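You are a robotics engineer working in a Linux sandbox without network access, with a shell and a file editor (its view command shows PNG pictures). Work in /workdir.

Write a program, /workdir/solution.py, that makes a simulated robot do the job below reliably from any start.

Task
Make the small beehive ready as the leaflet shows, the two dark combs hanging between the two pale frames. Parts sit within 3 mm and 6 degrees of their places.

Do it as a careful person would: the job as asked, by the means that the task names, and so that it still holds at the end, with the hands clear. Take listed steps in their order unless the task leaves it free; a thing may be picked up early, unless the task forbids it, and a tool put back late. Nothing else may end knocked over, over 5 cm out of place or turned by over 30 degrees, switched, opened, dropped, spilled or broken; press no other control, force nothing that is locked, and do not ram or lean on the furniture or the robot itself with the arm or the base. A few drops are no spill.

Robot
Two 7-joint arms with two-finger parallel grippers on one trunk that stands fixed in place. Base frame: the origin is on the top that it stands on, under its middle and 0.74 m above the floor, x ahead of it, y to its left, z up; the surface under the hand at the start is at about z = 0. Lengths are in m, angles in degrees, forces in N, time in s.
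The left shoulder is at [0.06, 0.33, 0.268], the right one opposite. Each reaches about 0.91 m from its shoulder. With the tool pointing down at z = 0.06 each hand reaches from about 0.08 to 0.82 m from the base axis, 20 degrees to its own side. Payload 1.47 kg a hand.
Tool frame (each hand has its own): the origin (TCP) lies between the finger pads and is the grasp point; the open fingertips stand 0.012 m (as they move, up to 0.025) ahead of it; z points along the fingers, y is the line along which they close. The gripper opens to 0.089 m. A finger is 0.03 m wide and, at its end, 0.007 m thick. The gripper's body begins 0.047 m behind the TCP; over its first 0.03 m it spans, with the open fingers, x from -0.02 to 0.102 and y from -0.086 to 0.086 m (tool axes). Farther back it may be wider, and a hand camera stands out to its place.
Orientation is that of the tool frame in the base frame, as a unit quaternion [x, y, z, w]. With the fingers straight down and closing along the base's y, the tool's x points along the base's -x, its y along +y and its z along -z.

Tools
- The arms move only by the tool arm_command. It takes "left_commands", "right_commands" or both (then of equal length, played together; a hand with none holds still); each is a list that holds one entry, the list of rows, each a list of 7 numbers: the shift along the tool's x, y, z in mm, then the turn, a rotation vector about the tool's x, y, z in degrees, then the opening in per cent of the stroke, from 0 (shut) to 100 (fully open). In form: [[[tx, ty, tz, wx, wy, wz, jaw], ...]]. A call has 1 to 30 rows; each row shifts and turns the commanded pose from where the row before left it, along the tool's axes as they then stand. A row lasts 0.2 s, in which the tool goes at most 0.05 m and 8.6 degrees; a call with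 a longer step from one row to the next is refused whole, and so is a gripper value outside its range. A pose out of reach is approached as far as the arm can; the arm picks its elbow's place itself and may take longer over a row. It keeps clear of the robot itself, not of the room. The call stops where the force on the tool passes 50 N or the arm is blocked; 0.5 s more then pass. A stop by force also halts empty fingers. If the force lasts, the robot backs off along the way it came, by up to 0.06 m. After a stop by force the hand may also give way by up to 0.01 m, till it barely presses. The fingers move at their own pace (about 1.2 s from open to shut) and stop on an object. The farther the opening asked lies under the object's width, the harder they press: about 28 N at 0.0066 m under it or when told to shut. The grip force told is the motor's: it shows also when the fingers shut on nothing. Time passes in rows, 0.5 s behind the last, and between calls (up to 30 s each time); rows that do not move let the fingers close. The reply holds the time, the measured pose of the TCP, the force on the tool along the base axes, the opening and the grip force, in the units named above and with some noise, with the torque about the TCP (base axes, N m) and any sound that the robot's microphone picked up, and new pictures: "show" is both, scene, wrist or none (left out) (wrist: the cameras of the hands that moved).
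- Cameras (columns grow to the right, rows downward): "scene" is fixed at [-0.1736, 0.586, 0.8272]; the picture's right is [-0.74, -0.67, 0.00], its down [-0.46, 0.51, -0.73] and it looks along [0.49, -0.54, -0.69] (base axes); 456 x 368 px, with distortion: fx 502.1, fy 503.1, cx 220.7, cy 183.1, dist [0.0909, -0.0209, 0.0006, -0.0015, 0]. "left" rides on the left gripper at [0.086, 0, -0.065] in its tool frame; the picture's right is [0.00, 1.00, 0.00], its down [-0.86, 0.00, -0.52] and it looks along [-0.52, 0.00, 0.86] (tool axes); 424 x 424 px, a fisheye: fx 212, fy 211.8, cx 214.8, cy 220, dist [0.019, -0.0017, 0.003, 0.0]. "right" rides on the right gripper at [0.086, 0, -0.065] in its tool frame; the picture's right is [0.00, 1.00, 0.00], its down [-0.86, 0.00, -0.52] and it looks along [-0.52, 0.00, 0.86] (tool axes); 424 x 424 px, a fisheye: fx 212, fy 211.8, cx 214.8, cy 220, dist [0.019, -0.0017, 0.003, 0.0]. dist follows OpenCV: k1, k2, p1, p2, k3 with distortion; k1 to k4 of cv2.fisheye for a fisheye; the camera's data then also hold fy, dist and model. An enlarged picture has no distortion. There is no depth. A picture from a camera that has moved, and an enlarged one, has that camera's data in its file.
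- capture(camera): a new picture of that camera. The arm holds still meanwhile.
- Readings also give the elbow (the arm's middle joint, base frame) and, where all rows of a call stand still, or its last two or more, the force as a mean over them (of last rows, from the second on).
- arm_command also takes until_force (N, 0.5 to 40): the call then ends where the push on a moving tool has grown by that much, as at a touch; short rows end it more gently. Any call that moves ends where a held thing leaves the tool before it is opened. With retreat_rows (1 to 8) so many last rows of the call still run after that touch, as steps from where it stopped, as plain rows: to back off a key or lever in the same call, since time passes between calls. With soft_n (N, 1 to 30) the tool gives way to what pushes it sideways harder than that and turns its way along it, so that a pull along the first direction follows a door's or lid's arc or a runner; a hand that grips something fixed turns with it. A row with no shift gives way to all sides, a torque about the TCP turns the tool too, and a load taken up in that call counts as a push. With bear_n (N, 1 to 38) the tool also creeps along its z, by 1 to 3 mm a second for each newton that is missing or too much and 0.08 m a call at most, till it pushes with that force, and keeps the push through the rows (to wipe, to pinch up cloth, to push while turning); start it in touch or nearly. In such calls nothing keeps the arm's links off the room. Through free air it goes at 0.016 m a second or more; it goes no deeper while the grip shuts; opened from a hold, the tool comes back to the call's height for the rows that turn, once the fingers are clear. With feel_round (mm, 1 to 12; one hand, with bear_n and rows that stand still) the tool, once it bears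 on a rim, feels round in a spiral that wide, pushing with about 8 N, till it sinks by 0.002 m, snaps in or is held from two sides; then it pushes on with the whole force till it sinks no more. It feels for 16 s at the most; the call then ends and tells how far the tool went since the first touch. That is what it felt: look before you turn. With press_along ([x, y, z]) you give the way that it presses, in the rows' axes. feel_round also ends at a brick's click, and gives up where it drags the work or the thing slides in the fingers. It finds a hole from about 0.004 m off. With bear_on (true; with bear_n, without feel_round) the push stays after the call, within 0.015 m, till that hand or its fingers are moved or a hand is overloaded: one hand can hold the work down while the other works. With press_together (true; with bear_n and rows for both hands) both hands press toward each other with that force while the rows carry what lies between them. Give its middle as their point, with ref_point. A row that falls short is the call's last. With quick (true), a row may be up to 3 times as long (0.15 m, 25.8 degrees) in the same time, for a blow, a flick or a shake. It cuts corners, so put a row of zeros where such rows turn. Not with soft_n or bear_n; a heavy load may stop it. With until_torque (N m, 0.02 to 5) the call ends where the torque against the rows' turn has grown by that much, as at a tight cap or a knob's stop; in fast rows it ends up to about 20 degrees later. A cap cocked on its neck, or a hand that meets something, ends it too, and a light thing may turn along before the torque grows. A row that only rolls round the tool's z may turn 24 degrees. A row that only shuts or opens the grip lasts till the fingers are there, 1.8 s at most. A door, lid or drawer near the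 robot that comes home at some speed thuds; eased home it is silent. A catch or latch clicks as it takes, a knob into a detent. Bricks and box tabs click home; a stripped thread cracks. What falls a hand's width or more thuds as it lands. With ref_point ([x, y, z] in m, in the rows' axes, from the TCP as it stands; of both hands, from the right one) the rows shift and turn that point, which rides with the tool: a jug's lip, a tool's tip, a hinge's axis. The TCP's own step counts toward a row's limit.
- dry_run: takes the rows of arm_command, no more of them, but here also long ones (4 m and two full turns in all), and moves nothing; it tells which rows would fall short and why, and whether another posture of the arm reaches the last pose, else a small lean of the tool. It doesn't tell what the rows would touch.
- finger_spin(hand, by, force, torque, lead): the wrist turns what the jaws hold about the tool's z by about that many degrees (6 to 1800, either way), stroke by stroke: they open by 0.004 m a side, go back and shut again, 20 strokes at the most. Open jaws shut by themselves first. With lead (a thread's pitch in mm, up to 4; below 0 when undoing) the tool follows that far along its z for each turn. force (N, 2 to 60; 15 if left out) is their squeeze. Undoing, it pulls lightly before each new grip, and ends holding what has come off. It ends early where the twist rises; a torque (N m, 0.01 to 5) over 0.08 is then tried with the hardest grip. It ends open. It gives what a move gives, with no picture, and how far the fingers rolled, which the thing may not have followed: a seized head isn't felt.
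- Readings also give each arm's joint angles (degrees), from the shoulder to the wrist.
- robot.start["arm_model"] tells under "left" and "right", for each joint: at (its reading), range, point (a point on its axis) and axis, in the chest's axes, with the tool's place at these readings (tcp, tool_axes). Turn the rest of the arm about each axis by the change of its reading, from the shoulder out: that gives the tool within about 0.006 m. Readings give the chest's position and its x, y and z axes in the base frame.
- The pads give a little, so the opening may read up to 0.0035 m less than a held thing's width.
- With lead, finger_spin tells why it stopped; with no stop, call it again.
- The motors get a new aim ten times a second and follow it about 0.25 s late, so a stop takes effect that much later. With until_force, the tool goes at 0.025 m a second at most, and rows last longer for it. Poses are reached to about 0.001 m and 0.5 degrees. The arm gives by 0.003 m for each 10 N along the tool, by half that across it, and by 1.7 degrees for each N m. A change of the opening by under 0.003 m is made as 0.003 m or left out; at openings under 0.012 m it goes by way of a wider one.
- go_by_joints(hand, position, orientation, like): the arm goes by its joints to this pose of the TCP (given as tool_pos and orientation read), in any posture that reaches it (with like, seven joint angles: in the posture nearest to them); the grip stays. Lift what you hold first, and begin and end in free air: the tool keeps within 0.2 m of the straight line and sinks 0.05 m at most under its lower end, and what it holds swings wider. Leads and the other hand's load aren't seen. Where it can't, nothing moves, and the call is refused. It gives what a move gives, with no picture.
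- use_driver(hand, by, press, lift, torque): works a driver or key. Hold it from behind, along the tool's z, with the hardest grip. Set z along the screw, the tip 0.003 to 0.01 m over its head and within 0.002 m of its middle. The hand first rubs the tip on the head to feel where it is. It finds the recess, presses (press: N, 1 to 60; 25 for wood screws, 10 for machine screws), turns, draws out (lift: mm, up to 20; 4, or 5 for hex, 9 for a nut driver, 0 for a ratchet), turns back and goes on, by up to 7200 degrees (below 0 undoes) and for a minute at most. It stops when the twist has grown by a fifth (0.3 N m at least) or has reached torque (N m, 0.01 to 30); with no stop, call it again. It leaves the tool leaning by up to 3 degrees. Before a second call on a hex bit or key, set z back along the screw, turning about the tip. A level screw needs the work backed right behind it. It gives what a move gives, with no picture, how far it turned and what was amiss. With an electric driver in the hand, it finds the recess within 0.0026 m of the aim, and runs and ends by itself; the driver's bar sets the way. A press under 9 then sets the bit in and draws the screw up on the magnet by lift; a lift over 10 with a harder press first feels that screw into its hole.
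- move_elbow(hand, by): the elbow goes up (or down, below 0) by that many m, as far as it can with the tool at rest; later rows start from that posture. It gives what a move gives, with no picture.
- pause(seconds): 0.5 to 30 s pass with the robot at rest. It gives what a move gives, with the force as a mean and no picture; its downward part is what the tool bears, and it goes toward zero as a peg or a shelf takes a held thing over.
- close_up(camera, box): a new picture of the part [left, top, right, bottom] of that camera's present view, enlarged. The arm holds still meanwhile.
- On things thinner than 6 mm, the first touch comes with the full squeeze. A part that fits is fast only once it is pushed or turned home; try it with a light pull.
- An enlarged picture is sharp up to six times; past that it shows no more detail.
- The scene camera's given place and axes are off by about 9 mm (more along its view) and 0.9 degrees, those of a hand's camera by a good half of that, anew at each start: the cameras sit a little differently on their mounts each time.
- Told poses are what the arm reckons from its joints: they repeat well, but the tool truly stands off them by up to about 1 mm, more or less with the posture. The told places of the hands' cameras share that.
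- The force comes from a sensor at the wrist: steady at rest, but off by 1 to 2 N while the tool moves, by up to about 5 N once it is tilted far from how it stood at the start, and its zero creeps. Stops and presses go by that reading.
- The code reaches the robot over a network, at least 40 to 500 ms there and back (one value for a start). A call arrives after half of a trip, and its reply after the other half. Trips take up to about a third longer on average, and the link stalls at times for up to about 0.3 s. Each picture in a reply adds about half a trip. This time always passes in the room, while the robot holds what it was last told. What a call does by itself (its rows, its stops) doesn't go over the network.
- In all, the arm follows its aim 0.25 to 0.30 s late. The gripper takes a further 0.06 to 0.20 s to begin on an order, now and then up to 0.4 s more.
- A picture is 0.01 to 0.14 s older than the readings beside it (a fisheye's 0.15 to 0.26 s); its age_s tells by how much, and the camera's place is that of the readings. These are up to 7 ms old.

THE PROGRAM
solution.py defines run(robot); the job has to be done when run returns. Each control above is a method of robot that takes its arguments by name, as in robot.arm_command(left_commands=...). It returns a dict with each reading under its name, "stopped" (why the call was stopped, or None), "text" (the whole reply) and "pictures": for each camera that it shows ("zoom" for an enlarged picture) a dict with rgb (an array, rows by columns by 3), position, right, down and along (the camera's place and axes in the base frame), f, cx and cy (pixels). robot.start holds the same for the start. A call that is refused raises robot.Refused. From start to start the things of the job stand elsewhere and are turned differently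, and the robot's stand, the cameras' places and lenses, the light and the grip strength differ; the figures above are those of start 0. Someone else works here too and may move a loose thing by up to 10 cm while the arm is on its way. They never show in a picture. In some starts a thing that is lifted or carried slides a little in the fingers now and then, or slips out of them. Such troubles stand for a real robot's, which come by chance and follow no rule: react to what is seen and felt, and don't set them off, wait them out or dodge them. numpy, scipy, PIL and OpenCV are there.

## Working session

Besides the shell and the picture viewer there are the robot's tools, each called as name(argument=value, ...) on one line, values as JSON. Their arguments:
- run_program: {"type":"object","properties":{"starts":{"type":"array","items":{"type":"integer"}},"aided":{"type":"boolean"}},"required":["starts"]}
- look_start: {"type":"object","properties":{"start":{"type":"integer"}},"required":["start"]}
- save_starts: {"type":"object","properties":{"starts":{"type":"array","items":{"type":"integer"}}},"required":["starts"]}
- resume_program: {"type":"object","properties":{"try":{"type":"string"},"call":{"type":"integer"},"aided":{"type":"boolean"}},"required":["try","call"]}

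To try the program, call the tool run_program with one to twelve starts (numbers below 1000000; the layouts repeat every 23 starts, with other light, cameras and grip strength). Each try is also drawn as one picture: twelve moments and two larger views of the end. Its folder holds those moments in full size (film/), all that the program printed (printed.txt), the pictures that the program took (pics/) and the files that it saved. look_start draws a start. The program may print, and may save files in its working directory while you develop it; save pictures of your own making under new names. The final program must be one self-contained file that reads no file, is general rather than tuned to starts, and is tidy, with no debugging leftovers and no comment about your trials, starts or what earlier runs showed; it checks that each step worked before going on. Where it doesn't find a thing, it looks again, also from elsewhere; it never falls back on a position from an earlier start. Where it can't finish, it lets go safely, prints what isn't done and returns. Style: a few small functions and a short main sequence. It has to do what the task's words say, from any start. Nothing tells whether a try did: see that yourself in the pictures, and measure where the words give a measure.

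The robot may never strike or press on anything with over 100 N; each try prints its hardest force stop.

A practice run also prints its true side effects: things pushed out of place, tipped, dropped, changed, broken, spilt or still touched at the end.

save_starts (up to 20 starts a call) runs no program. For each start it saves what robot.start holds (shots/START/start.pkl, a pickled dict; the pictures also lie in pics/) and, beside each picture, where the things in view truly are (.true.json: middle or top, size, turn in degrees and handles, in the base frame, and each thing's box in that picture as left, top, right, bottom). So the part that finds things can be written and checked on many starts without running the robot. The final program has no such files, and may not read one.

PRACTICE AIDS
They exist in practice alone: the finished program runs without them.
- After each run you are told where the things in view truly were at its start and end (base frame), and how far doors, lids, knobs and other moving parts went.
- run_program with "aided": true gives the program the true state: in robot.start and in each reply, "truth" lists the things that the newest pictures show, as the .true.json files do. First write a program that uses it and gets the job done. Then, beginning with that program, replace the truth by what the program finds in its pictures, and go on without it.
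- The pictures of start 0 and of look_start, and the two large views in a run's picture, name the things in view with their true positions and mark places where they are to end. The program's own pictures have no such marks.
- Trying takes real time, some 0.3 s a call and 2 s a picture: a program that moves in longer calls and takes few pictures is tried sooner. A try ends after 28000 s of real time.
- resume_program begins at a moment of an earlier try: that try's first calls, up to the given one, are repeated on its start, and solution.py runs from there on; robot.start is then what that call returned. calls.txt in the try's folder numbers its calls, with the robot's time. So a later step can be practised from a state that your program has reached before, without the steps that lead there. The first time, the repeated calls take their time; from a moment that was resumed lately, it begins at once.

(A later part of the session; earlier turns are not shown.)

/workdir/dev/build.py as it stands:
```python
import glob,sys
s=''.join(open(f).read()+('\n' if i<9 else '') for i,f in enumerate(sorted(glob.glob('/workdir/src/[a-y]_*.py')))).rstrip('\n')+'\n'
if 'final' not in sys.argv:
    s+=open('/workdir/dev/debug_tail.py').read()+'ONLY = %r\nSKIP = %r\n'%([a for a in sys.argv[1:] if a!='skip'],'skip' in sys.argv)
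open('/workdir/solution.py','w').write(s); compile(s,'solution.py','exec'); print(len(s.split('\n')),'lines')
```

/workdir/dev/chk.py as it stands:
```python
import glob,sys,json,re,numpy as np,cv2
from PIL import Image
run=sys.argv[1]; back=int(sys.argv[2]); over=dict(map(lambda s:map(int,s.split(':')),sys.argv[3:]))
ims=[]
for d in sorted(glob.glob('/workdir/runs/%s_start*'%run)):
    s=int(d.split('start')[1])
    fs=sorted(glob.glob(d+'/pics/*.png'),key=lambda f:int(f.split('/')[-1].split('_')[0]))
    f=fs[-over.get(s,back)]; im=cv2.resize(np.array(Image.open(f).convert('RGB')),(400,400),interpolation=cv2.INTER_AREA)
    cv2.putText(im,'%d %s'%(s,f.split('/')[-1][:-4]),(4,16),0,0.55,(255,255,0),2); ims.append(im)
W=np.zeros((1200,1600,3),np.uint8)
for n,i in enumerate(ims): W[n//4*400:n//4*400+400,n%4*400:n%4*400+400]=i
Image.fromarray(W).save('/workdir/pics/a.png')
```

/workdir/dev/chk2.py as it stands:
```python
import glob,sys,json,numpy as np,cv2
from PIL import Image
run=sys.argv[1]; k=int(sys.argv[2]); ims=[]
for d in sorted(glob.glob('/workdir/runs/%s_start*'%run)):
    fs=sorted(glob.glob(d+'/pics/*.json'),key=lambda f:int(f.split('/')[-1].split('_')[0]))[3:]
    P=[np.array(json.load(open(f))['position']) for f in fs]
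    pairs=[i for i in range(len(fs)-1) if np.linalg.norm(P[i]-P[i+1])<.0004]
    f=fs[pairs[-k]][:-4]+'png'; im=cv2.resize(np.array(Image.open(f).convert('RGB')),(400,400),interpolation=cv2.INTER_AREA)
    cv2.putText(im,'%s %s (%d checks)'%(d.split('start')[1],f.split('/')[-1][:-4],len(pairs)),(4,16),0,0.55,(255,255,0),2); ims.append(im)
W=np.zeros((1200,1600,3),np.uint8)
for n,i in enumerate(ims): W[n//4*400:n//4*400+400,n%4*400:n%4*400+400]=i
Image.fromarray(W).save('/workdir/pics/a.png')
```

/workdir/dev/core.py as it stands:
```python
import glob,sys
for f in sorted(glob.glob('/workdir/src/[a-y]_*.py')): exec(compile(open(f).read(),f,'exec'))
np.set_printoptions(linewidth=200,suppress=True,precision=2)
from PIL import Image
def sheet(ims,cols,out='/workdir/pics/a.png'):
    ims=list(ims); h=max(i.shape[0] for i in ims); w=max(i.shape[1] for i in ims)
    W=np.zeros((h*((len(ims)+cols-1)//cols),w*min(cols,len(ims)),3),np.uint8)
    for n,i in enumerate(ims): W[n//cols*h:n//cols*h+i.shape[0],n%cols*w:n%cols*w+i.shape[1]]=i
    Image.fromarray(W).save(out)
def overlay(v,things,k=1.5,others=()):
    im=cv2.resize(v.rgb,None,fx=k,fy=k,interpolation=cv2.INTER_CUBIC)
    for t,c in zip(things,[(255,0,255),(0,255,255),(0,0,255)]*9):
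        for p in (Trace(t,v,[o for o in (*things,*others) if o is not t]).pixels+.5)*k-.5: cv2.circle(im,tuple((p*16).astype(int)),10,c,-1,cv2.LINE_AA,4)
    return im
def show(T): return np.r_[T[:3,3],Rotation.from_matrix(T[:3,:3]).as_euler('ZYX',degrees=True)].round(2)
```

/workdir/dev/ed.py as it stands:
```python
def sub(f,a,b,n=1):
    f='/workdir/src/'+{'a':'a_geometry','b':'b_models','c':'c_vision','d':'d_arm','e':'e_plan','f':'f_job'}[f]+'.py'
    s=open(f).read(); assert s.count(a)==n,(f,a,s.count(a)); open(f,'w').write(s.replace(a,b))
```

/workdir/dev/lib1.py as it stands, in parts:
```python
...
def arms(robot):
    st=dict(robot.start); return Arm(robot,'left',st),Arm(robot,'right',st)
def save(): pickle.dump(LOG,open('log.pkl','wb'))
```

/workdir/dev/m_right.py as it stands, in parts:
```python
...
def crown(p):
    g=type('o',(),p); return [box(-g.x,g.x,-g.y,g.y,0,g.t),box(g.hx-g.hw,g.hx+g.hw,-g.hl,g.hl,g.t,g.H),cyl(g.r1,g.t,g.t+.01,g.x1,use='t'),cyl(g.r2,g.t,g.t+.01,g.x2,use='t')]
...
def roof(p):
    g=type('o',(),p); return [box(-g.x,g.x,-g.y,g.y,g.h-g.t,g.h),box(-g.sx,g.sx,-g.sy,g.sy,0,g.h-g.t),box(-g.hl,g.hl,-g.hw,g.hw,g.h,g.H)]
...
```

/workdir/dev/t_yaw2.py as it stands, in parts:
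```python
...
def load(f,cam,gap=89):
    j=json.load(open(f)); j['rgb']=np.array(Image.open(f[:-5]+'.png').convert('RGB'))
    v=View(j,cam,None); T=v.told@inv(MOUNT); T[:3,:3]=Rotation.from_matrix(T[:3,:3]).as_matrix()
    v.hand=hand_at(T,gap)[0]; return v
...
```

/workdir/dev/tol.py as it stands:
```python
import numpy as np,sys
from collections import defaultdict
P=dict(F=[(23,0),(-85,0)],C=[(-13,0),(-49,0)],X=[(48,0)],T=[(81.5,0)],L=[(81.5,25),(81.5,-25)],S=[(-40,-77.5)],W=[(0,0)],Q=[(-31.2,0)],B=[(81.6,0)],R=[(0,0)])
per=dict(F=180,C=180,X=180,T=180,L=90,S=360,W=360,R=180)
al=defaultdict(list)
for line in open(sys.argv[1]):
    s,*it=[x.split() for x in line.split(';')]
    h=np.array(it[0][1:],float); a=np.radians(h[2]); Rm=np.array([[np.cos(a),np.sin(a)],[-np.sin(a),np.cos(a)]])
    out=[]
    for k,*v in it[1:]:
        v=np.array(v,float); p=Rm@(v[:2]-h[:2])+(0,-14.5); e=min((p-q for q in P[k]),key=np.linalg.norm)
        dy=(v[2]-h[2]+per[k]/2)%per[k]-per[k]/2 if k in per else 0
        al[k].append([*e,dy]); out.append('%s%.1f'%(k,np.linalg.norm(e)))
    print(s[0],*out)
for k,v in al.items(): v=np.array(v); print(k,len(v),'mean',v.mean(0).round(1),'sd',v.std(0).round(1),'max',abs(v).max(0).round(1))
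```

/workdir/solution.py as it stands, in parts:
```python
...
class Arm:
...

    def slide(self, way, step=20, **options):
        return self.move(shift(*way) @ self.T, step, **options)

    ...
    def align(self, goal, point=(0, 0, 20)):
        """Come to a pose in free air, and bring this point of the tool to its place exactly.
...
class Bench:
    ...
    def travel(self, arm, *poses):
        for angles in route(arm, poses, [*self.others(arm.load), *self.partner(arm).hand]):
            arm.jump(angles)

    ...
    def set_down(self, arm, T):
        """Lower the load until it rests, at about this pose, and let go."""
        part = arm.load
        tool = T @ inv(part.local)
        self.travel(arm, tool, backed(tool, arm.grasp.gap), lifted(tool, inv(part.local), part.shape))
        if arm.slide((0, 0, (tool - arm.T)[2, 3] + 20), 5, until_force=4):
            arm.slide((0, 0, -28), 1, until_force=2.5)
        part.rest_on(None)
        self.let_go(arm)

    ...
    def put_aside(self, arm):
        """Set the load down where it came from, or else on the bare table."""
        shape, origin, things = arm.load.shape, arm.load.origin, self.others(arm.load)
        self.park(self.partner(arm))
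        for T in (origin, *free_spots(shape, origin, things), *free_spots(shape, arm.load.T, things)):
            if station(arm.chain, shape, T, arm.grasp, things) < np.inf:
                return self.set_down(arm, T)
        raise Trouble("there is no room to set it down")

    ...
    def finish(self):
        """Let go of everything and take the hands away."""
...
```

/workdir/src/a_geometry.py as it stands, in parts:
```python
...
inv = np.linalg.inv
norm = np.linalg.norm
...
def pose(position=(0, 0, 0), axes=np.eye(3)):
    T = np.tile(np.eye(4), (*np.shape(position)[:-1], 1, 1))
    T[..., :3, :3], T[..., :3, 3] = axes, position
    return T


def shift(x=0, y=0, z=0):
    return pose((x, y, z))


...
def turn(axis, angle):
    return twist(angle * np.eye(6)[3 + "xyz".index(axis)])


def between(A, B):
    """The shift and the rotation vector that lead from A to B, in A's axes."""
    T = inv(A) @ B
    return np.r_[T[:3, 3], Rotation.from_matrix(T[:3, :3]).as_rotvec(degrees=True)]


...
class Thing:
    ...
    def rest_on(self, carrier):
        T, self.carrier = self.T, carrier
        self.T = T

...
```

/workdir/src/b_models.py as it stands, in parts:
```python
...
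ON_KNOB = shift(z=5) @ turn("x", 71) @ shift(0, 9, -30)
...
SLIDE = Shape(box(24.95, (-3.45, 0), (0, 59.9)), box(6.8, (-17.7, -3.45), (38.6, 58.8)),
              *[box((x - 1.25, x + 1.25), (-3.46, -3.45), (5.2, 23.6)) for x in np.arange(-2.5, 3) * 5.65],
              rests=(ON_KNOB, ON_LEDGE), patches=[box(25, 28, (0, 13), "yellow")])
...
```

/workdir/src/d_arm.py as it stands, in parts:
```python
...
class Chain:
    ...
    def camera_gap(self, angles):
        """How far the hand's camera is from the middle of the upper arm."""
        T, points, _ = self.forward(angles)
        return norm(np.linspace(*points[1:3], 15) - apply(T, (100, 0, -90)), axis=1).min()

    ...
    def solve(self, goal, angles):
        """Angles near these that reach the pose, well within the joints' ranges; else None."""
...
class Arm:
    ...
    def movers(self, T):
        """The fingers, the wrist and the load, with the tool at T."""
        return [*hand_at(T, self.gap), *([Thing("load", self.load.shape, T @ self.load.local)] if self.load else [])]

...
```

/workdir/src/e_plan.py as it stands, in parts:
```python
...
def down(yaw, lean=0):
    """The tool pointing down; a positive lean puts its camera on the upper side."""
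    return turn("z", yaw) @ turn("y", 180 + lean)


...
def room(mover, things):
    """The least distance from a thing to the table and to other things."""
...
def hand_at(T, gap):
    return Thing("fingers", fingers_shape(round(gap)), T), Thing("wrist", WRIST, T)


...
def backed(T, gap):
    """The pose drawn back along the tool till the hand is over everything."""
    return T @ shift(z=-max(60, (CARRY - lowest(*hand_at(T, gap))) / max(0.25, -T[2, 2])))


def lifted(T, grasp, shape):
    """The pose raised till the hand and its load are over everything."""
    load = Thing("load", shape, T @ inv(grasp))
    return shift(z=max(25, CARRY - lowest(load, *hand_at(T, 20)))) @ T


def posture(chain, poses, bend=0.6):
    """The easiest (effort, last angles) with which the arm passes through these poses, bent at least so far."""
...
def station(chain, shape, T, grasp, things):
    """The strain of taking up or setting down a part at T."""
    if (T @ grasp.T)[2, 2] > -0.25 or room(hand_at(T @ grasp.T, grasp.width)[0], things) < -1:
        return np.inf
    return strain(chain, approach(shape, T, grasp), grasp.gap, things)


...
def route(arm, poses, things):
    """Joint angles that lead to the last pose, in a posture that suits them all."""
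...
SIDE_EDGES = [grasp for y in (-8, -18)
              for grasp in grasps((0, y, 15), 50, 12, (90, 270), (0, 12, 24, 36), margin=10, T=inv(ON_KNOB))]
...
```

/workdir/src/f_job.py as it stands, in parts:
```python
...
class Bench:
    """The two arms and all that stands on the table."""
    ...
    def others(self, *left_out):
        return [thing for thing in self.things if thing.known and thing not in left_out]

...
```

```bash
cd /workdir/dev; cat > t_stuck.py <<'E'
from core import *
import pickle,json
st=pickle.load(open('/workdir/shots/22/start.pkl','rb'))
class R: start=st
b=Bench(R); arm=b.arms[0]
b.hive.T=shift(311,200,0)@turn('z',-88)@shift(y=14.5); b.holder.T=shift(256,508,0)@turn('z',-117)
b.crown.T=shift(192,-53,0)@turn('z',-173); b.roof.T=shift(508,-114,0)@turn('z',87)
for p in (b.excluder,*b.frames): p.local=p.carrier=None
o=b.arms[1]; o.T=shift(150,-800,400)@down(180); o.hand=hand_at(o.T,89)
MOUNT=pose((86,0,-65),np.transpose([[0,1,0],[-.86,0,-.52],[-.52,0,.86]]))
j=json.load(open('/workdir/runs/041_start275/pics/594_zoom.json'))
C=pose(np.multiply(j['position'],1000),Rotation.from_matrix(np.transpose([j[k] for k in('right','down','along')])).as_matrix())
T=C@inv(MOUNT); T[:3,:3]=Rotation.from_matrix(T[:3,:3]).as_matrix(); T=T@shift(z=40); print('grip',show(T))
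cands=[shift(127,234,0)@turn('z',y)@ON_KNOB for y in (-3,177)]
P=min(cands,key=lambda P:min(norm(between(P@g.T,T)) for g in SIDE_EDGES))
g=min(SIDE_EDGES,key=lambda g:norm(between(P@g.T,T))); print('grasp miss',between(P@g.T,T))
P=T@inv(g.T); s=b.slide; s.T=s.origin=P; things=b.others(s)
print('station',station(arm.chain,SLIDE,P,g,things))
ang=posture(arm.chain,(T,T@shift(z=-50),lifted(T,g.T,SLIDE),backed(T,g.gap)))[1]; print('approach end',np.degrees(ang).round())
up=lifted(T,g.T,SLIDE)
for X in (T,up): ang=arm.chain.solve(X,ang); print(show(X),np.degrees(ang).round(),'cam gap %.0f'%arm.chain.camera_gap(ang))
arm.T=T; arm.gap=50; s.rest_on(arm); arm.load,arm.grasp=s,g; arm.T=up; arm.angles=ang; arm.hand=hand_at(up,50)
al=[*things,*o.hand]
for dz in (-20,0,25,50,90):
    a=arm.chain.solve(shift(z=dz)@up,ang); print(dz,None if a is None else ([round(room(m,al)) for m in arm.movers(shift(z=dz)@up)],round(arm.chain.camera_gap(a)),np.degrees(a).round()))
for name,poses in (('origin',(T,backed(T,g.gap),up)),('park',(shift(150,800,400)@down(180),)),('mid',(shift(380,100,300)@down(180),))):
    try: print(name,[np.degrees(a).round() for a in route(arm,poses,al)])
    except Trouble as e: print(name,e)
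E
timeout 100 ./py t_stuck.py
```

```text
grip [ 125.81  218.52   28.96  -92.89   18.44 -179.76]
grasp miss [-1.21  0.38  1.42  0.2   5.56 -0.11]
station 117.22488936477336
approach end [ -21.  -52.   67.  144. -149.  -76.  106.]
[ 125.81  218.52   28.96  -92.89   18.44 -179.76] [ -39.  -32.   99.  157. -146.  -39.  113.] cam gap 305
[ 125.81  218.52  188.83  -92.89   18.44 -179.76] [ -22.  -61.   55.  152. -151.  -79.   92.] cam gap 243
-20 ([20, 20, 14], 246, array([ -20.,  -58.,   59.,  153., -150.,  -74.,   95.]))
0 ([17, 19, 14], 243, array([ -22.,  -61.,   55.,  152., -151.,  -79.,   92.]))
25 ([13, 18, 3], 238, array([ -26.,  -66.,   51.,  150., -153.,  -84.,   86.]))
50 ([16, 18, 3], 233, array([ -30.,  -69.,   48.,  147., -154.,  -89.,   81.]))
90 None
origin [array([ -22.,  -61.,   55.,  152., -152.,  -79.,   92.])]
park [array([-79.,   2.,  -0.,  86.,  -0.,  92., -79.])]
mid [array([ 36., -15.,   0., 106.,  -0.,  89.,  36.]), array([ 36., -17.,   0., 122.,  -0.,  74.,  36.])]
```

```bash
cd /workdir/dev; cat > end41.txt <<'E'
253;H 340 -3 -13;F 366 5 167;C 331 14 -13;C 296 23 -13;F 261 31 166;S 287 -56 -13;T 423 -9 167;L 418 -32 -13;W 343 10 -13;Q 314 17 0;R 342 12 -14
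254;H 224 133 -180;S 264 197 -180;R 225 119 1
255;H 322 -231 165;F 400 -267 -15;C 366 -258 -15;C 330 -247 165;F 296 -239 -15;X 272 -233 -15;S 376 -180 166;T 240 -225 165;L 234 -248 165;L 246 -201 -15;W 319 -245 165;R 318 -245 -15
256;H 331 -246 -15;C 323 -229 -15;S 277 -297 -16;T 413 -253 165;W 336 -232 -15;Q 306 -225 0;B 415 -253 0;R 336 -232 -15
257;H 276 152 -94;S 215 195 -94;R 291 150 86
267;H 298 58 -177;F 383 49 -177;C 311 44 -177;C 348 47 -176;F 275 41 -177;X 250 41 -177;S 334 124 -177;T 217 38 -177;L 216 63 3;L 219 14 -177;W 298 43 -177;Q 330 45 0;B 218 37 0;R 300 44 3
270;H 226 -253 -90;F 240 -168 -90;C 241 -203 -90;C 242 -240 90;F 242 -276 -90;X 241 -301 -90;S 163 -212 -90;T 241 -333 90;L 267 -334 -91;L 216 -334 0;W 241 -252 -90;Q 241 -220 0;B 241 -333 0;R 241 -252 90
272;H 327 -96 165;F 300 -104 165;C 370 -122 165;C 335 -113 165;F 405 -132 165;X 277 -96 -15;S 381 -44 165;T 244 -88 165;L 238 -112 -16;L 251 -64 165;W 323 -109 165;Q 353 -117 0;B 244 -88 0;R 323 -110 -15
273;H 220 -161 -171;F 306 -163 9;C 271 -168 9;C 236 -174 9;F 199 -178 -171;X 174 -184 -171;S 251 -92 -171;T 143 -188 -171;L 138 -163 99;L 147 -213 -171;W 223 -176 -172;B 143 -187 0;R 223 -175 -171
274;H 342 213 161;S 401 260 161;R 337 199 -19
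275;H 311 200 -88;F 323 285 93;C 326 213 92;C 324 249 -88;F 326 177 92;X 328 153 92;T 329 119 92;L 303 117 92;L 354 119 -178
284;H 278 -24 4;F 192 -16 5;C 264 -12 -176;C 228 -13 -176;F 301 -9 -176;X 324 -8 -176;S 242 -91 4;T 357 -5 -176;L 357 19 -86;L 360 -32 4;W 277 -11 4;Q 246 -14 0;B 359 -6 0;R 276 -9 -176
E
python3 tol.py end41.txt; python3 chk2.py 041 5; cp ../pics/a.png /tmp/a1.png; python3 chk.py 041 8; python3 -c "
from PIL import Image
W=Image.new('RGB',(1200,1800)); W.paste(Image.open('/tmp/a1.png').resize((1200,900)),(0,0)); W.paste(Image.open('/workdir/pics/a.png').resize((1200,900)),(0,900)); W.save('/workdir/pics/b.png')"
```

```text
253 F1.0 C0.4 C1.0 F0.9 S0.6 T1.8 L1.0 W1.2 Q1.6 R1.5
254 S1.0 R1.1
255 F0.4 C0.5 C1.6 F0.1 X0.4 S1.1 T1.2 L0.9 L1.2 W0.8 R0.2
256 C0.9 S1.1 T0.5 W1.2 Q1.8 B1.4 R1.2
257 S1.6 R1.1
267 F1.2 C0.8 C1.0 F1.5 X0.8 S1.2 T1.3 L1.2 L0.4 W0.9 Q0.2 B2.4 R1.3
270 F0.5 C1.1 C1.5 F1.5 X0.5 S1.0 T1.6 L1.6 L0.7 W1.1 Q1.9 B1.7 R1.1
272 F1.0 C0.9 C0.9 F0.4 X1.6 S1.8 T1.1 L1.1 L0.8 W1.0 Q1.1 B1.0 R0.2
273 F1.0 C0.5 C1.1 F1.1 X1.5 S1.4 T1.2 L0.4 L1.3 W1.0 B1.7 R0.8
274 S0.8 R0.4
275 F0.7 C1.1 C0.5 F0.6 X1.0 T0.7 L1.2 L1.2
284 F0.6 C1.6 C0.1 F1.5 X2.0 S1.4 T1.7 L2.1 L3.2 W1.5 Q2.3 B2.2 R1.1
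F 16 mean [ 0.4 -0.   0.1] sd [0.3 0.8 0.4] max [1.  1.5 1. ]
C 17 mean [0.2 0.1 0.1] sd [0.6 0.8 0.2] max [1.1 1.6 1. ]
S 11 mean [ 0.2 -0.7  0. ] sd [0.9 0.4 0.4] max [1.4 1.3 1. ]
T 9 mean [-0.4 -0.   0. ] sd [0.8 0.9 0. ] max [1.5 1.7 0. ]
L 15 mean [-0.  -0.2 -0.1] sd [0.7 1.2 0.3] max [1.3 3.2 1. ]
W 8 mean [ 0.  -0.2 -0.1] sd [0.7 0.8 0.3] max [1.2 1.5 1. ]
Q 6 mean [ 0.3 -0.7  0. ] sd [1.1 0.9 0. ] max [1.8 2.3 0. ]
R 11 mean [-0.3  0.2  0. ] sd [0.9 0.4 0.4] max [1.4 0.6 1. ]
X 7 mean [ 0.1 -0.1  0. ] sd [0.7 1.  0. ] max [1.  1.7 0. ]
B 6 mean [-0.2 -0.1  0. ] sd [1.1 1.4 0. ] max [1.6 2.3 0. ]
```

View /workdir/pics/b.png

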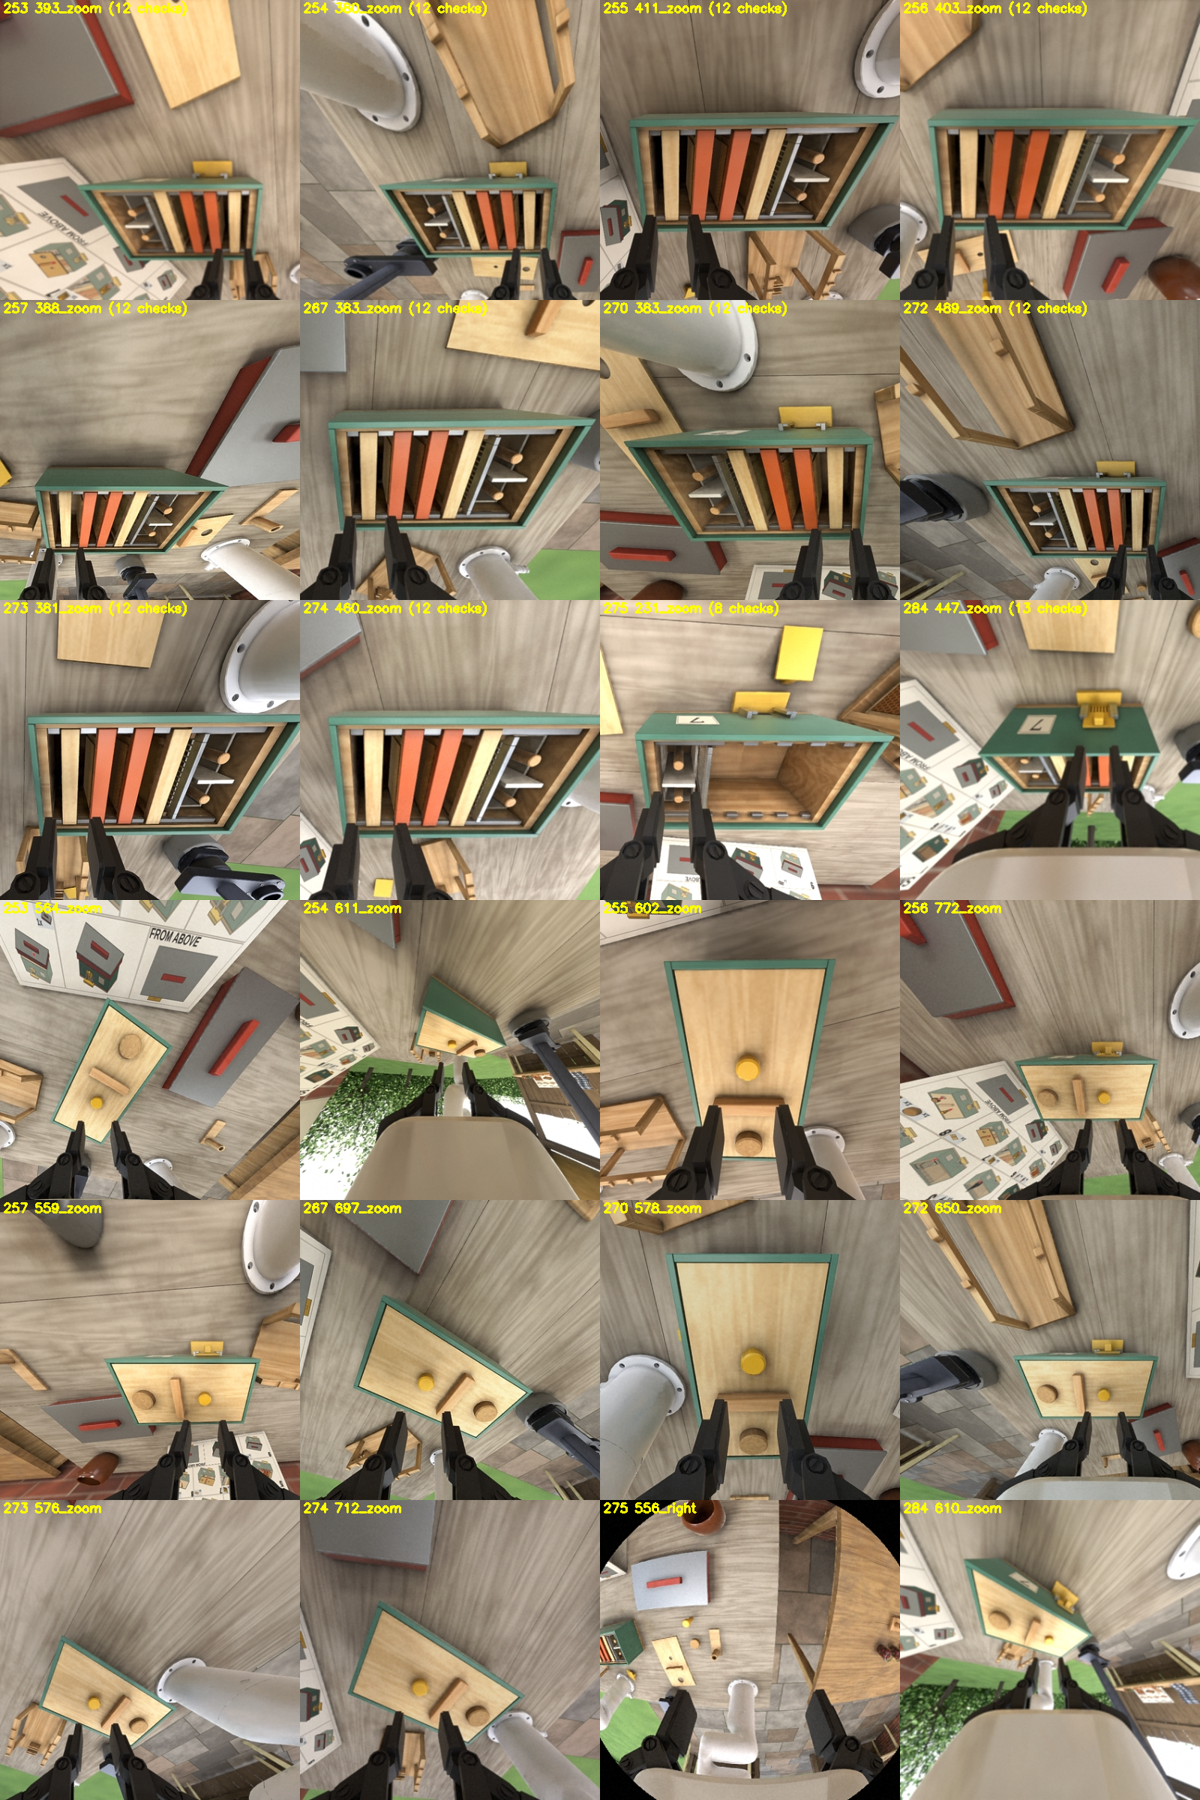

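```bash
cd /workdir/dev; cat > /tmp/e.py <<'E'
from ed import sub
sub('d','''    def slide(self, way, step=20, **options):
''','''    def over(self, goal):
        """Whether the tool only has to go straight down to a pose."""
        return norm(between(shift(z=(goal - self.T)[2, 3]) @ self.T, goal)) < 8

    def slide(self, way, step=20, **options):
''')
sub('f','''        self.travel(arm, tool, backed(tool, arm.grasp.gap), lifted(tool, inv(part.local), part.shape))
''','''        if arm.over(tool):
            arm.align(shift(z=(arm.T - tool)[2, 3]) @ tool)
        else:
            self.travel(arm, tool, backed(tool, arm.grasp.gap), lifted(tool, inv(part.local), part.shape))
''')
sub('f','''            if station(arm.chain, shape, T, arm.grasp, things) < np.inf:
                return self.set_down(arm, T)
''','''            if arm.over(T @ inv(arm.load.local)) or station(arm.chain, shape, T, arm.grasp, things) < np.inf:
                return self.set_down(arm, T)
''')
E
./py /tmp/e.py; cat > mk_stuck.py <<'E'
import pickle,os
os.system('python3 build.py final')
st=pickle.load(open('/workdir/shots/22/start.pkl','rb'))
open('/workdir/solution.py','a').write('''

import pickle
np.set_printoptions(linewidth=200,suppress=True,precision=1)
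def show(T): return np.r_[T[:3,3],Rotation.from_matrix(T[:3,:3]).as_euler('ZYX',degrees=True)].round(1)
class W:
    def __init__(s,r):
        s.r=r; s.start=dict(r.start); s.start.setdefault('arm_model',%r); s.start.setdefault('chest position',%r)
        s.start['pictures']={c:r.capture(camera=c)['pictures'][c] for c in ('left','right')}
    def __getattr__(s,k):
        f=getattr(s.r,k)
        if k not in ('arm_command','go_by_joints'): return f
        def g(**kw):
            r=f(**kw); print(' ',k[:2],np.multiply(r['left_tool_pos'],1000),r['left_joint angles'],r['left_finger_gap'],r['left_contact_force'],r['stopped'],[l[:150] for l in r['text'].split('\\n') if 'short' in l or 'reach' in l][:1]); return r
        return g
def run(robot):
    w=W(robot); pickle.dump(w.start,open('st.pkl','wb'))
    b=Bench(w); arm=b.arms[0]; s=b.slide
    b.hive.T=shift(311,200,0)@turn('z',-88)@shift(y=14.5); b.holder.T=shift(256,508,0)@turn('z',-117)
    b.crown.T=shift(192,-53,0)@turn('z',-173); b.roof.T=shift(508,-114,0)@turn('z',87)
    for p in (b.excluder,*b.frames): p.local=p.carrier=None
    print(show(arm.T),np.degrees(arm.angles),arm.gap)
    T=shift(125.8,218.5,29)@turn('z',-92.9)@turn('y',18.4)@turn('x',180)
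    P,g=min(((shift(127,234,0)@turn('z',y)@ON_KNOB,g) for y in (-3,177) for g in SIDE_EDGES),key=lambda c:norm(between(c[0]@c[1].T,T)))
    s.origin=P; s.local,s.carrier=inv(T)@P,arm; arm.load,arm.grasp,arm.opening=s,g,0
    al=[*b.others(s),*b.arms[1].hand]; print('room',[room(m,al) for m in arm.movers(arm.T)],'over',arm.over(T),between(shift(z=(T-arm.T)[2,3])@arm.T,T))
    for name,poses in (('origin',(T,backed(T,g.gap),lifted(T,g.T,SLIDE))),('mid',(shift(380,100,300)@down(180),))):
        try: print(name,[np.degrees(a).round() for a in route(arm,poses,al)])
        except Trouble as e: print(name,e)
    b.finish(); print('load',arm.load,show(arm.T))
'''%(st['arm_model'],st['chest position']))
E
python3 mk_stuck.py; python3 -c "compile(open('/workdir/solution.py').read(),'s','exec')"; grep -c "array(" <(tail -30 ../solution.py)
```

```text
1758 lines
0
```

resume_program(try="041_start275", call=490)

```text
start 275: the program ran to its end; ended at 926 s after 8 calls; force stops 0; side effects: none; picture: runs/042_start275/film.png
truly, at the start (base frame, m): hive box middle [0.311, 0.199, 0.06], turned -88.0 degrees; foundation frame middle [0.228, 0.454, 0.062], turned -117.0 degrees; comb frame middle [0.265, 0.526, 0.062], turned -117.0 degrees; comb frame middle [0.21, 0.419, 0.062], turned -117.0 degrees; foundation frame middle [0.247, 0.49, 0.062], turned -117.0 degrees; queen excluder middle [0.287, 0.568, 0.061], turned -117.0 degrees; entrance slide middle [0.185, 0.267, 0.005], turned 90.0 degrees; feeder trough middle [0.458, 0.456, 0.049], turned -97.0 degrees; cork float middle [0.489, 0.239, 0.045], turned -170.0 degrees; cork float middle [0.448, 0.568, 0.045], turned 162.0 degrees; crown board middle [0.192, -0.053, 0.012],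 turned -173.0 degrees; queen cage middle [0.374, -0.17, 0.027], turned 141.0 degrees; feed bung middle [0.286, -0.172, 0.01], turned 52.0 degrees; hive roof middle [0.508, -0.114, 0.029], turned 87.0 degrees; frame holder middle [0.256, 0.508, 0.051], turned -117.0 degrees
truly, at the end (base frame, m): hive box middle [0.311, 0.2, 0.06], turned -88.0 degrees; foundation frame middle [0.323, 0.285, 0.066], turned 93.0 degrees; comb frame middle [0.326, 0.213, 0.066], turned 92.0 degrees; comb frame middle [0.324, 0.249, 0.066], turned -88.0 degrees; foundation frame middle [0.326, 0.177, 0.066], turned 92.0 degrees; queen excluder middle [0.328, 0.153, 0.061], turned 92.0 degrees; entrance slide middle [0.101, 0.234, 0.005], turned 11.0 degrees; feeder trough middle [0.329, 0.119, 0.061], turned 92.0 degrees; cork float middle [0.303, 0.117, 0.061], turned 92.0 degrees; cork float middle [0.354, 0.119, 0.061], turned -178.0 degrees; crown board middle [0.192, -0.053, 0.012], turned -173.0 degrees; queen cage middle [0.374, -0.17, 0.027], turned 141.0 degrees; feed bung middle [0.286, -0.172, 0.01], turned 52.0 degrees; hive roof middle [0.508, -0.114, 0.029], turned 87.0 degrees; cherry jar middle [0.265, -0.94, 0.041], turned -10.0 degrees; boiler thermometer middle [0.39, -0.98, 0.102], turned -90.0 degrees
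[126.  214.3 198.8 -93.1  18.3 179.9] [  16.   -27.5   42.9  146.6 -172.8  -69.   136.6] 0.0
room [np.float64(27.31023601946538), np.float64(21.945067291949627), np.float64(6.900595894853922)] over True [-4.   0.4  1.3  0.  -0.1 -0.2]
origin [array([ 16., -25.,   0., 105.,   0., 100., 137.]), array([ -22.,  -61.,   55.,  152., -152.,  -79.,   92.])]
mid [array([ 36., -15.,   0., 106.,   0.,  89.,  36.]), array([ 36., -17.,   0., 122.,   0.,  74.,  36.])]
  ar [126.  214.4 198.5] [16.0, -27.4, 43.0, 146.6, -172.8, -69.0, 136.7] 0.0059 [0.1, 0.0, 0.1] None []
  ar [125.5 195.3 256.1] [16.4, -28.2, 41.3, 137.2, -173.6, -79.2, 136.7] 0.0059 [0.4, 0.2, 0.4] None []
  go [384.6  12.6 336.8] [-9.3, -20.8, 32.2, 124.5, -129.1, -37.2, 81.6] 0.0059 [-0.1, 0.3, 0.2] None []
  go [652.7 375.7 541.5] [-28.8, -12.9, 18.6, 111.7, -88.1, 7.0, 29.5] 0.0059 [0.2, 0.5, 0.3] None []
  go [411.1 805.2 509.5] [-51.9, -5.2, 7.6, 98.7, -44.3, 49.9, -24.7] 0.0059 [0.4, -0.1, 0.2] None []
  go [150.3 799.2 399.8] [-65.8, 1.8, -13.7, 86.6, 0.6, 91.6, -79.4] 0.0059 [0.2, 0.0, 0.4] None []
load None [150.3 799.2 399.8   0.1  -0.2 180. ]
```

```bash
cd /workdir; ls old | tail -8; diff <(cat old/solution_041.py) solution.py | head -120
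```

```text
src_033
src_034
src_035
src_036
src_037
src_038
src_040
src_041
867a868,871
>     def over(self, goal):
>         """Whether the tool only has to go straight down to a pose."""
>         return norm(between(shift(z=(goal - self.T)[2, 3]) @ self.T, goal)) < 8
> 
1515c1519,1522
<         self.travel(arm, tool, backed(tool, arm.grasp.gap), lifted(tool, inv(part.local), part.shape))
---
>         if arm.over(tool):
>             arm.align(shift(z=(arm.T - tool)[2, 3]) @ tool)
>         else:
>             self.travel(arm, tool, backed(tool, arm.grasp.gap), lifted(tool, inv(part.local), part.shape))
1689c1696
<             if station(arm.chain, shape, T, arm.grasp, things) < np.inf:
---
>             if arm.over(T @ inv(arm.load.local)) or station(arm.chain, shape, T, arm.grasp, things) < np.inf:
1750a1758,1787
> 
> 
> import pickle
> np.set_printoptions(linewidth=200,suppress=True,precision=1)
> def show(T): return np.r_[T[:3,3],Rotation.from_matrix(T[:3,:3]).as_euler('ZYX',degrees=True)].round(1)
> class W:
>     def __init__(s,r):
>         s.r=r; s.start=dict(r.start); s.start.setdefault('arm_model',{'left': {'at': [-86.9, -14.94, -1.62, 112.07, -0.41, 82.91, 91.58], 'range': [[-175.0, 175.0], [-116.0, 118.0], [-175.0, 175.0], [-3.0, 181.0], [-175.0, 175.0], [-95.0, 178.0], [-175.0, 175.0]], 'point': [[0.06, 0.33, 0.0], [0.06, 0.33, 0.0], [0.0559, 0.2546, 0.2831], [0.0572, 0.3053, 0.2967], [0.0663, 0.6546, 0.331], [0.0663, 0.6546, 0.331], [0.0684, 0.7305, 0.2339]], 'axis': [[0.0, 0.0, -1.0], [-0.9985, 0.0542, 0.0], [0.014, 0.2574, -0.9662], [-0.9996, 0.0268, -0.0073], [-0.0275, -0.9919, 0.1242], [-0.9996, 0.0277, -0.0002], [-0.0002, 0.0008, 1.0]], 'slides': [False, False, False, False, False, False, False], 'tcp': [0.0684, 0.7304, 0.0842], 'tool_axes': [[-1.0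, 0.0002, -0.0002], [0.0002, 1.0, -0.0008], [0.0002, -0.0008, -1.0]]}, 'right': {'at': [44.11, 4.43, 4.78, 89.49, -0.37, 86.06, -131.06], 'range': [[-175.0, 175.0], [-116.0, 118.0], [-175.0, 175.0], [-3.0, 181.0], [-175.0, 175.0], [-95.0, 178.0], [-175.0, 175.0]], 'point': [[0.06, -0.33, 0.0], [0.06, -0.33, 0.0], [0.0763, -0.3142, 0.2922], [0.1107, -0.2748, 0.2881], [0.3391, -0.0136, 0.3421], [0.3391, -0.0136, 0.3421], [0.3891, 0.0437, 0.2451]], 'axis': [[0.0, 0.0, 1.0], [-0.696, 0.718, 0.0], [0.0555, 0.0538, 0.997], [-0.7533, 0.6577, 0.0064], [0.6558, 0.7518, -0.0683], [-0.7536, 0.6574, 0.0001], [0.0003, 0.0005, -1.0]], 'slides': [False, False, False, False, False, False, False], 'tcp': [0.3892, 0.0438, 0.0953], 'tool_axes': [[-1.0, 0.0007, -0.0003], [0.0007, 1.0, 0.0005], [0.0003, 0.0005, -1.0]]}}); s.start.setdefault('chest position',[0.0001, -0.0001, 0.2682])
>         s.start['pictures']={c:r.capture(camera=c)['pictures'][c] for c in ('left','right')}
>     def __getattr__(s,k):
>         f=getattr(s.r,k)
>         if k not in ('arm_command','go_by_joints'): return f
>         def g(**kw):
>             r=f(**kw); print(' ',k[:2],np.multiply(r['left_tool_pos'],1000),r['left_joint angles'],r['left_finger_gap'],r['left_contact_force'],r['stopped'],[l[:150] for l in r['text'].split('\n') if 'short' in l or 'reach' in l][:1]); return r
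>         return g
> def run(robot):
>     w=W(robot); pickle.dump(w.start,open('st.pkl','wb'))
>     b=Bench(w); arm=b.arms[0]; s=b.slide
>     b.hive.T=shift(311,200,0)@turn('z',-88)@shift(y=14.5); b.holder.T=shift(256,508,0)@turn('z',-117)
>     b.crown.T=shift(192,-53,0)@turn('z',-173); b.roof.T=shift(508,-114,0)@turn('z',87)
>     for p in (b.excluder,*b.frames): p.local=p.carrier=None
>     print(show(arm.T),np.degrees(arm.angles),arm.gap)
>     T=shift(125.8,218.5,29)@turn('z',-92.9)@turn('y',18.4)@turn('x',180)
>     P,g=min(((shift(127,234,0)@turn('z',y)@ON_KNOB,g) for y in (-3,177) for g in SIDE_EDGES),key=lambda c:norm(between(c[0]@c[1].T,T)))
>     s.origin=P; s.local,s.carrier=inv(T)@P,arm; arm.load,arm.grasp,arm.opening=s,g,0
>     al=[*b.others(s),*b.arms[1].hand]; print('room',[room(m,al) for m in arm.movers(arm.T)],'over',arm.over(T),between(shift(z=(T-arm.T)[2,3])@arm.T,T))
>     for name,poses in (('origin',(T,backed(T,g.gap),lifted(T,g.T,SLIDE))),('mid',(shift(380,100,300)@down(180),))):
>         try: print(name,[np.degrees(a).round() for a in route(arm,poses,al)])
>         except Trouble as e: print(name,e)
>     b.finish(); print('load',arm.load,show(arm.T))
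```

```bash
cd /workdir; cp solution.py old/harness_042.py; cp old/solution_041.py solution.py; python3 -m py_compile solution.py && echo ok; grep -n "set_down\|put_aside\|def finish\|\.over(" src/*.py; sed -n '/def set_down/,/^    def /p;/def put_aside/,/^    def /p;/def finish/,/^def /p' src/*.py; cat dev/mk_stuck.py | head -20; ls -d */ | head -30
```

```text
ok
src/f_job.py:283:    def set_down(self, arm, T):
src/f_job.py:287:        if arm.over(tool):
src/f_job.py:398:            self.set_down(arm, spot)
src/f_job.py:459:    def put_aside(self, arm):
src/f_job.py:464:            if arm.over(T @ inv(arm.load.local)) or station(arm.chain, shape, T, arm.grasp, things) < np.inf:
src/f_job.py:465:                return self.set_down(arm, T)
src/f_job.py:473:                self.put_aside(arm)
src/f_job.py:503:    def finish(self):
src/f_job.py:510:                    self.put_aside(arm)
    def set_down(self, arm, T):
        """Lower the load until it rests, at about this pose, and let go."""
        part = arm.load
        tool = T @ inv(part.local)
        if arm.over(tool):
            arm.align(shift(z=(arm.T - tool)[2, 3]) @ tool)
        else:
            self.travel(arm, tool, backed(tool, arm.grasp.gap), lifted(tool, inv(part.local), part.shape))
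        if arm.slide((0, 0, (tool - arm.T)[2, 3] + 20), 5, until_force=4):
            arm.slide((0, 0, -28), 1, until_force=2.5)
        part.rest_on(None)
        self.let_go(arm)

    def slippage(self, arm, views, margin):
    def put_aside(self, arm):
        """Set the load down where it came from, or else on the bare table."""
        shape, origin, things = arm.load.shape, arm.load.origin, self.others(arm.load)
        self.park(self.partner(arm))
        for T in (origin, *free_spots(shape, origin, things), *free_spots(shape, arm.load.T, things)):
            if arm.over(T @ inv(arm.load.local)) or station(arm.chain, shape, T, arm.grasp, things) < np.inf:
                return self.set_down(arm, T)
        raise Trouble("there is no room to set it down")

    def recover(self, part, trouble, attempt):
    def finish(self):
        """Let go of everything and take the hands away."""
        with suppress(Trouble):
            self.draw_back()
        for arm in sorted(self.arms, key=lambda arm: arm.load is None):
            with suppress(Trouble):
                if arm.load:
                    self.put_aside(arm)
                self.park(arm)


def run(robot):
import pickle,os
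os.system('python3 build.py final')
st=pickle.load(open('/workdir/shots/22/start.pkl','rb'))
open('/workdir/solution.py','a').write('''

import pickle
np.set_printoptions(linewidth=200,suppress=True,precision=1)
def show(T): return np.r_[T[:3,3],Rotation.from_matrix(T[:3,:3]).as_euler('ZYX',degrees=True)].round(1)
class W:
    def __init__(s,r):
        s.r=r; s.start=dict(r.start); s.start.setdefault('arm_model',%r); s.start.setdefault('chest position',%r)
        s.start['pictures']={c:r.capture(camera=c)['pictures'][c] for c in ('left','right')}
    def __getattr__(s,k):
        f=getattr(s.r,k)
        if k not in ('arm_command','go_by_joints'): return f
        def g(**kw):
            r=f(**kw); print(' ',k[:2],np.multiply(r['left_tool_pos'],1000),r['left_joint angles'],r['left_finger_gap'],r['left_contact_force'],r['stopped'],[l[:150] for l in r['text'].split('\\n') if 'short' in l or 'reach' in l][:1]); return r
        return g
def run(robot):
    w=W(robot); pickle.dump(w.start,open('st.pkl','wb'))
__pycache__/
dev/
old/
pics/
runs/
shots/
src/
start0/
```

```bash
cd /workdir; d=$(ls -d */041_start275 2>/dev/null || find / -type d -name '041_start275' 2>/dev/null | head -1); echo $d; cat $d/printed.txt | tail -30; sed -n '470,520p' $d/calls.txt | cut -c1-170
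```

```text
runs/041_start275
entrance slide: the left arm has no free way
entrance slide: the grip missed
entrance slide: the left arm has no free way
entrance slide: the left arm has no free way
entrance slide: the left arm has no free way
entrance slide: the left arm has no free way
entrance slide: the left arm has no free way
entrance slide: the left arm has no free way
Stopped: the left arm has no free way. Not done: entrance slide, crown board, feed bung, queen cage, roof
470 859.7 s close_up
471 891.0 s arm_command
472 892.7 s go_by_joints
473 894.4 s go_by_joints
474 896.2 s go_by_joints
475 897.6 s go_by_joints
476 898.8 s go_by_joints
477 900.4 s arm_command
478 901.5 s pause
479 901.6 s close_up
480 904.3 s arm_command
481 905.4 s pause
482 905.7 s close_up
483 907.5 s arm_command
484 908.4 s arm_command
485 909.2 s arm_command
486 910.0 s arm_command
487 912.5 s arm_command
488 914.4 s arm_command
489 916.3 s arm_command
490 919.7 s arm_command
491 921.5 s arm_command
492 922.4 s arm_command
493 923.3 s arm_command
494 924.1 s arm_command
495 925.0 s arm_command
496 925.9 s arm_command
497 926.8 s arm_command
498 927.6 s arm_command
499 928.5 s arm_command
500 929.3 s arm_command
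501 930.2 s arm_command
502 931.1 s arm_command
```

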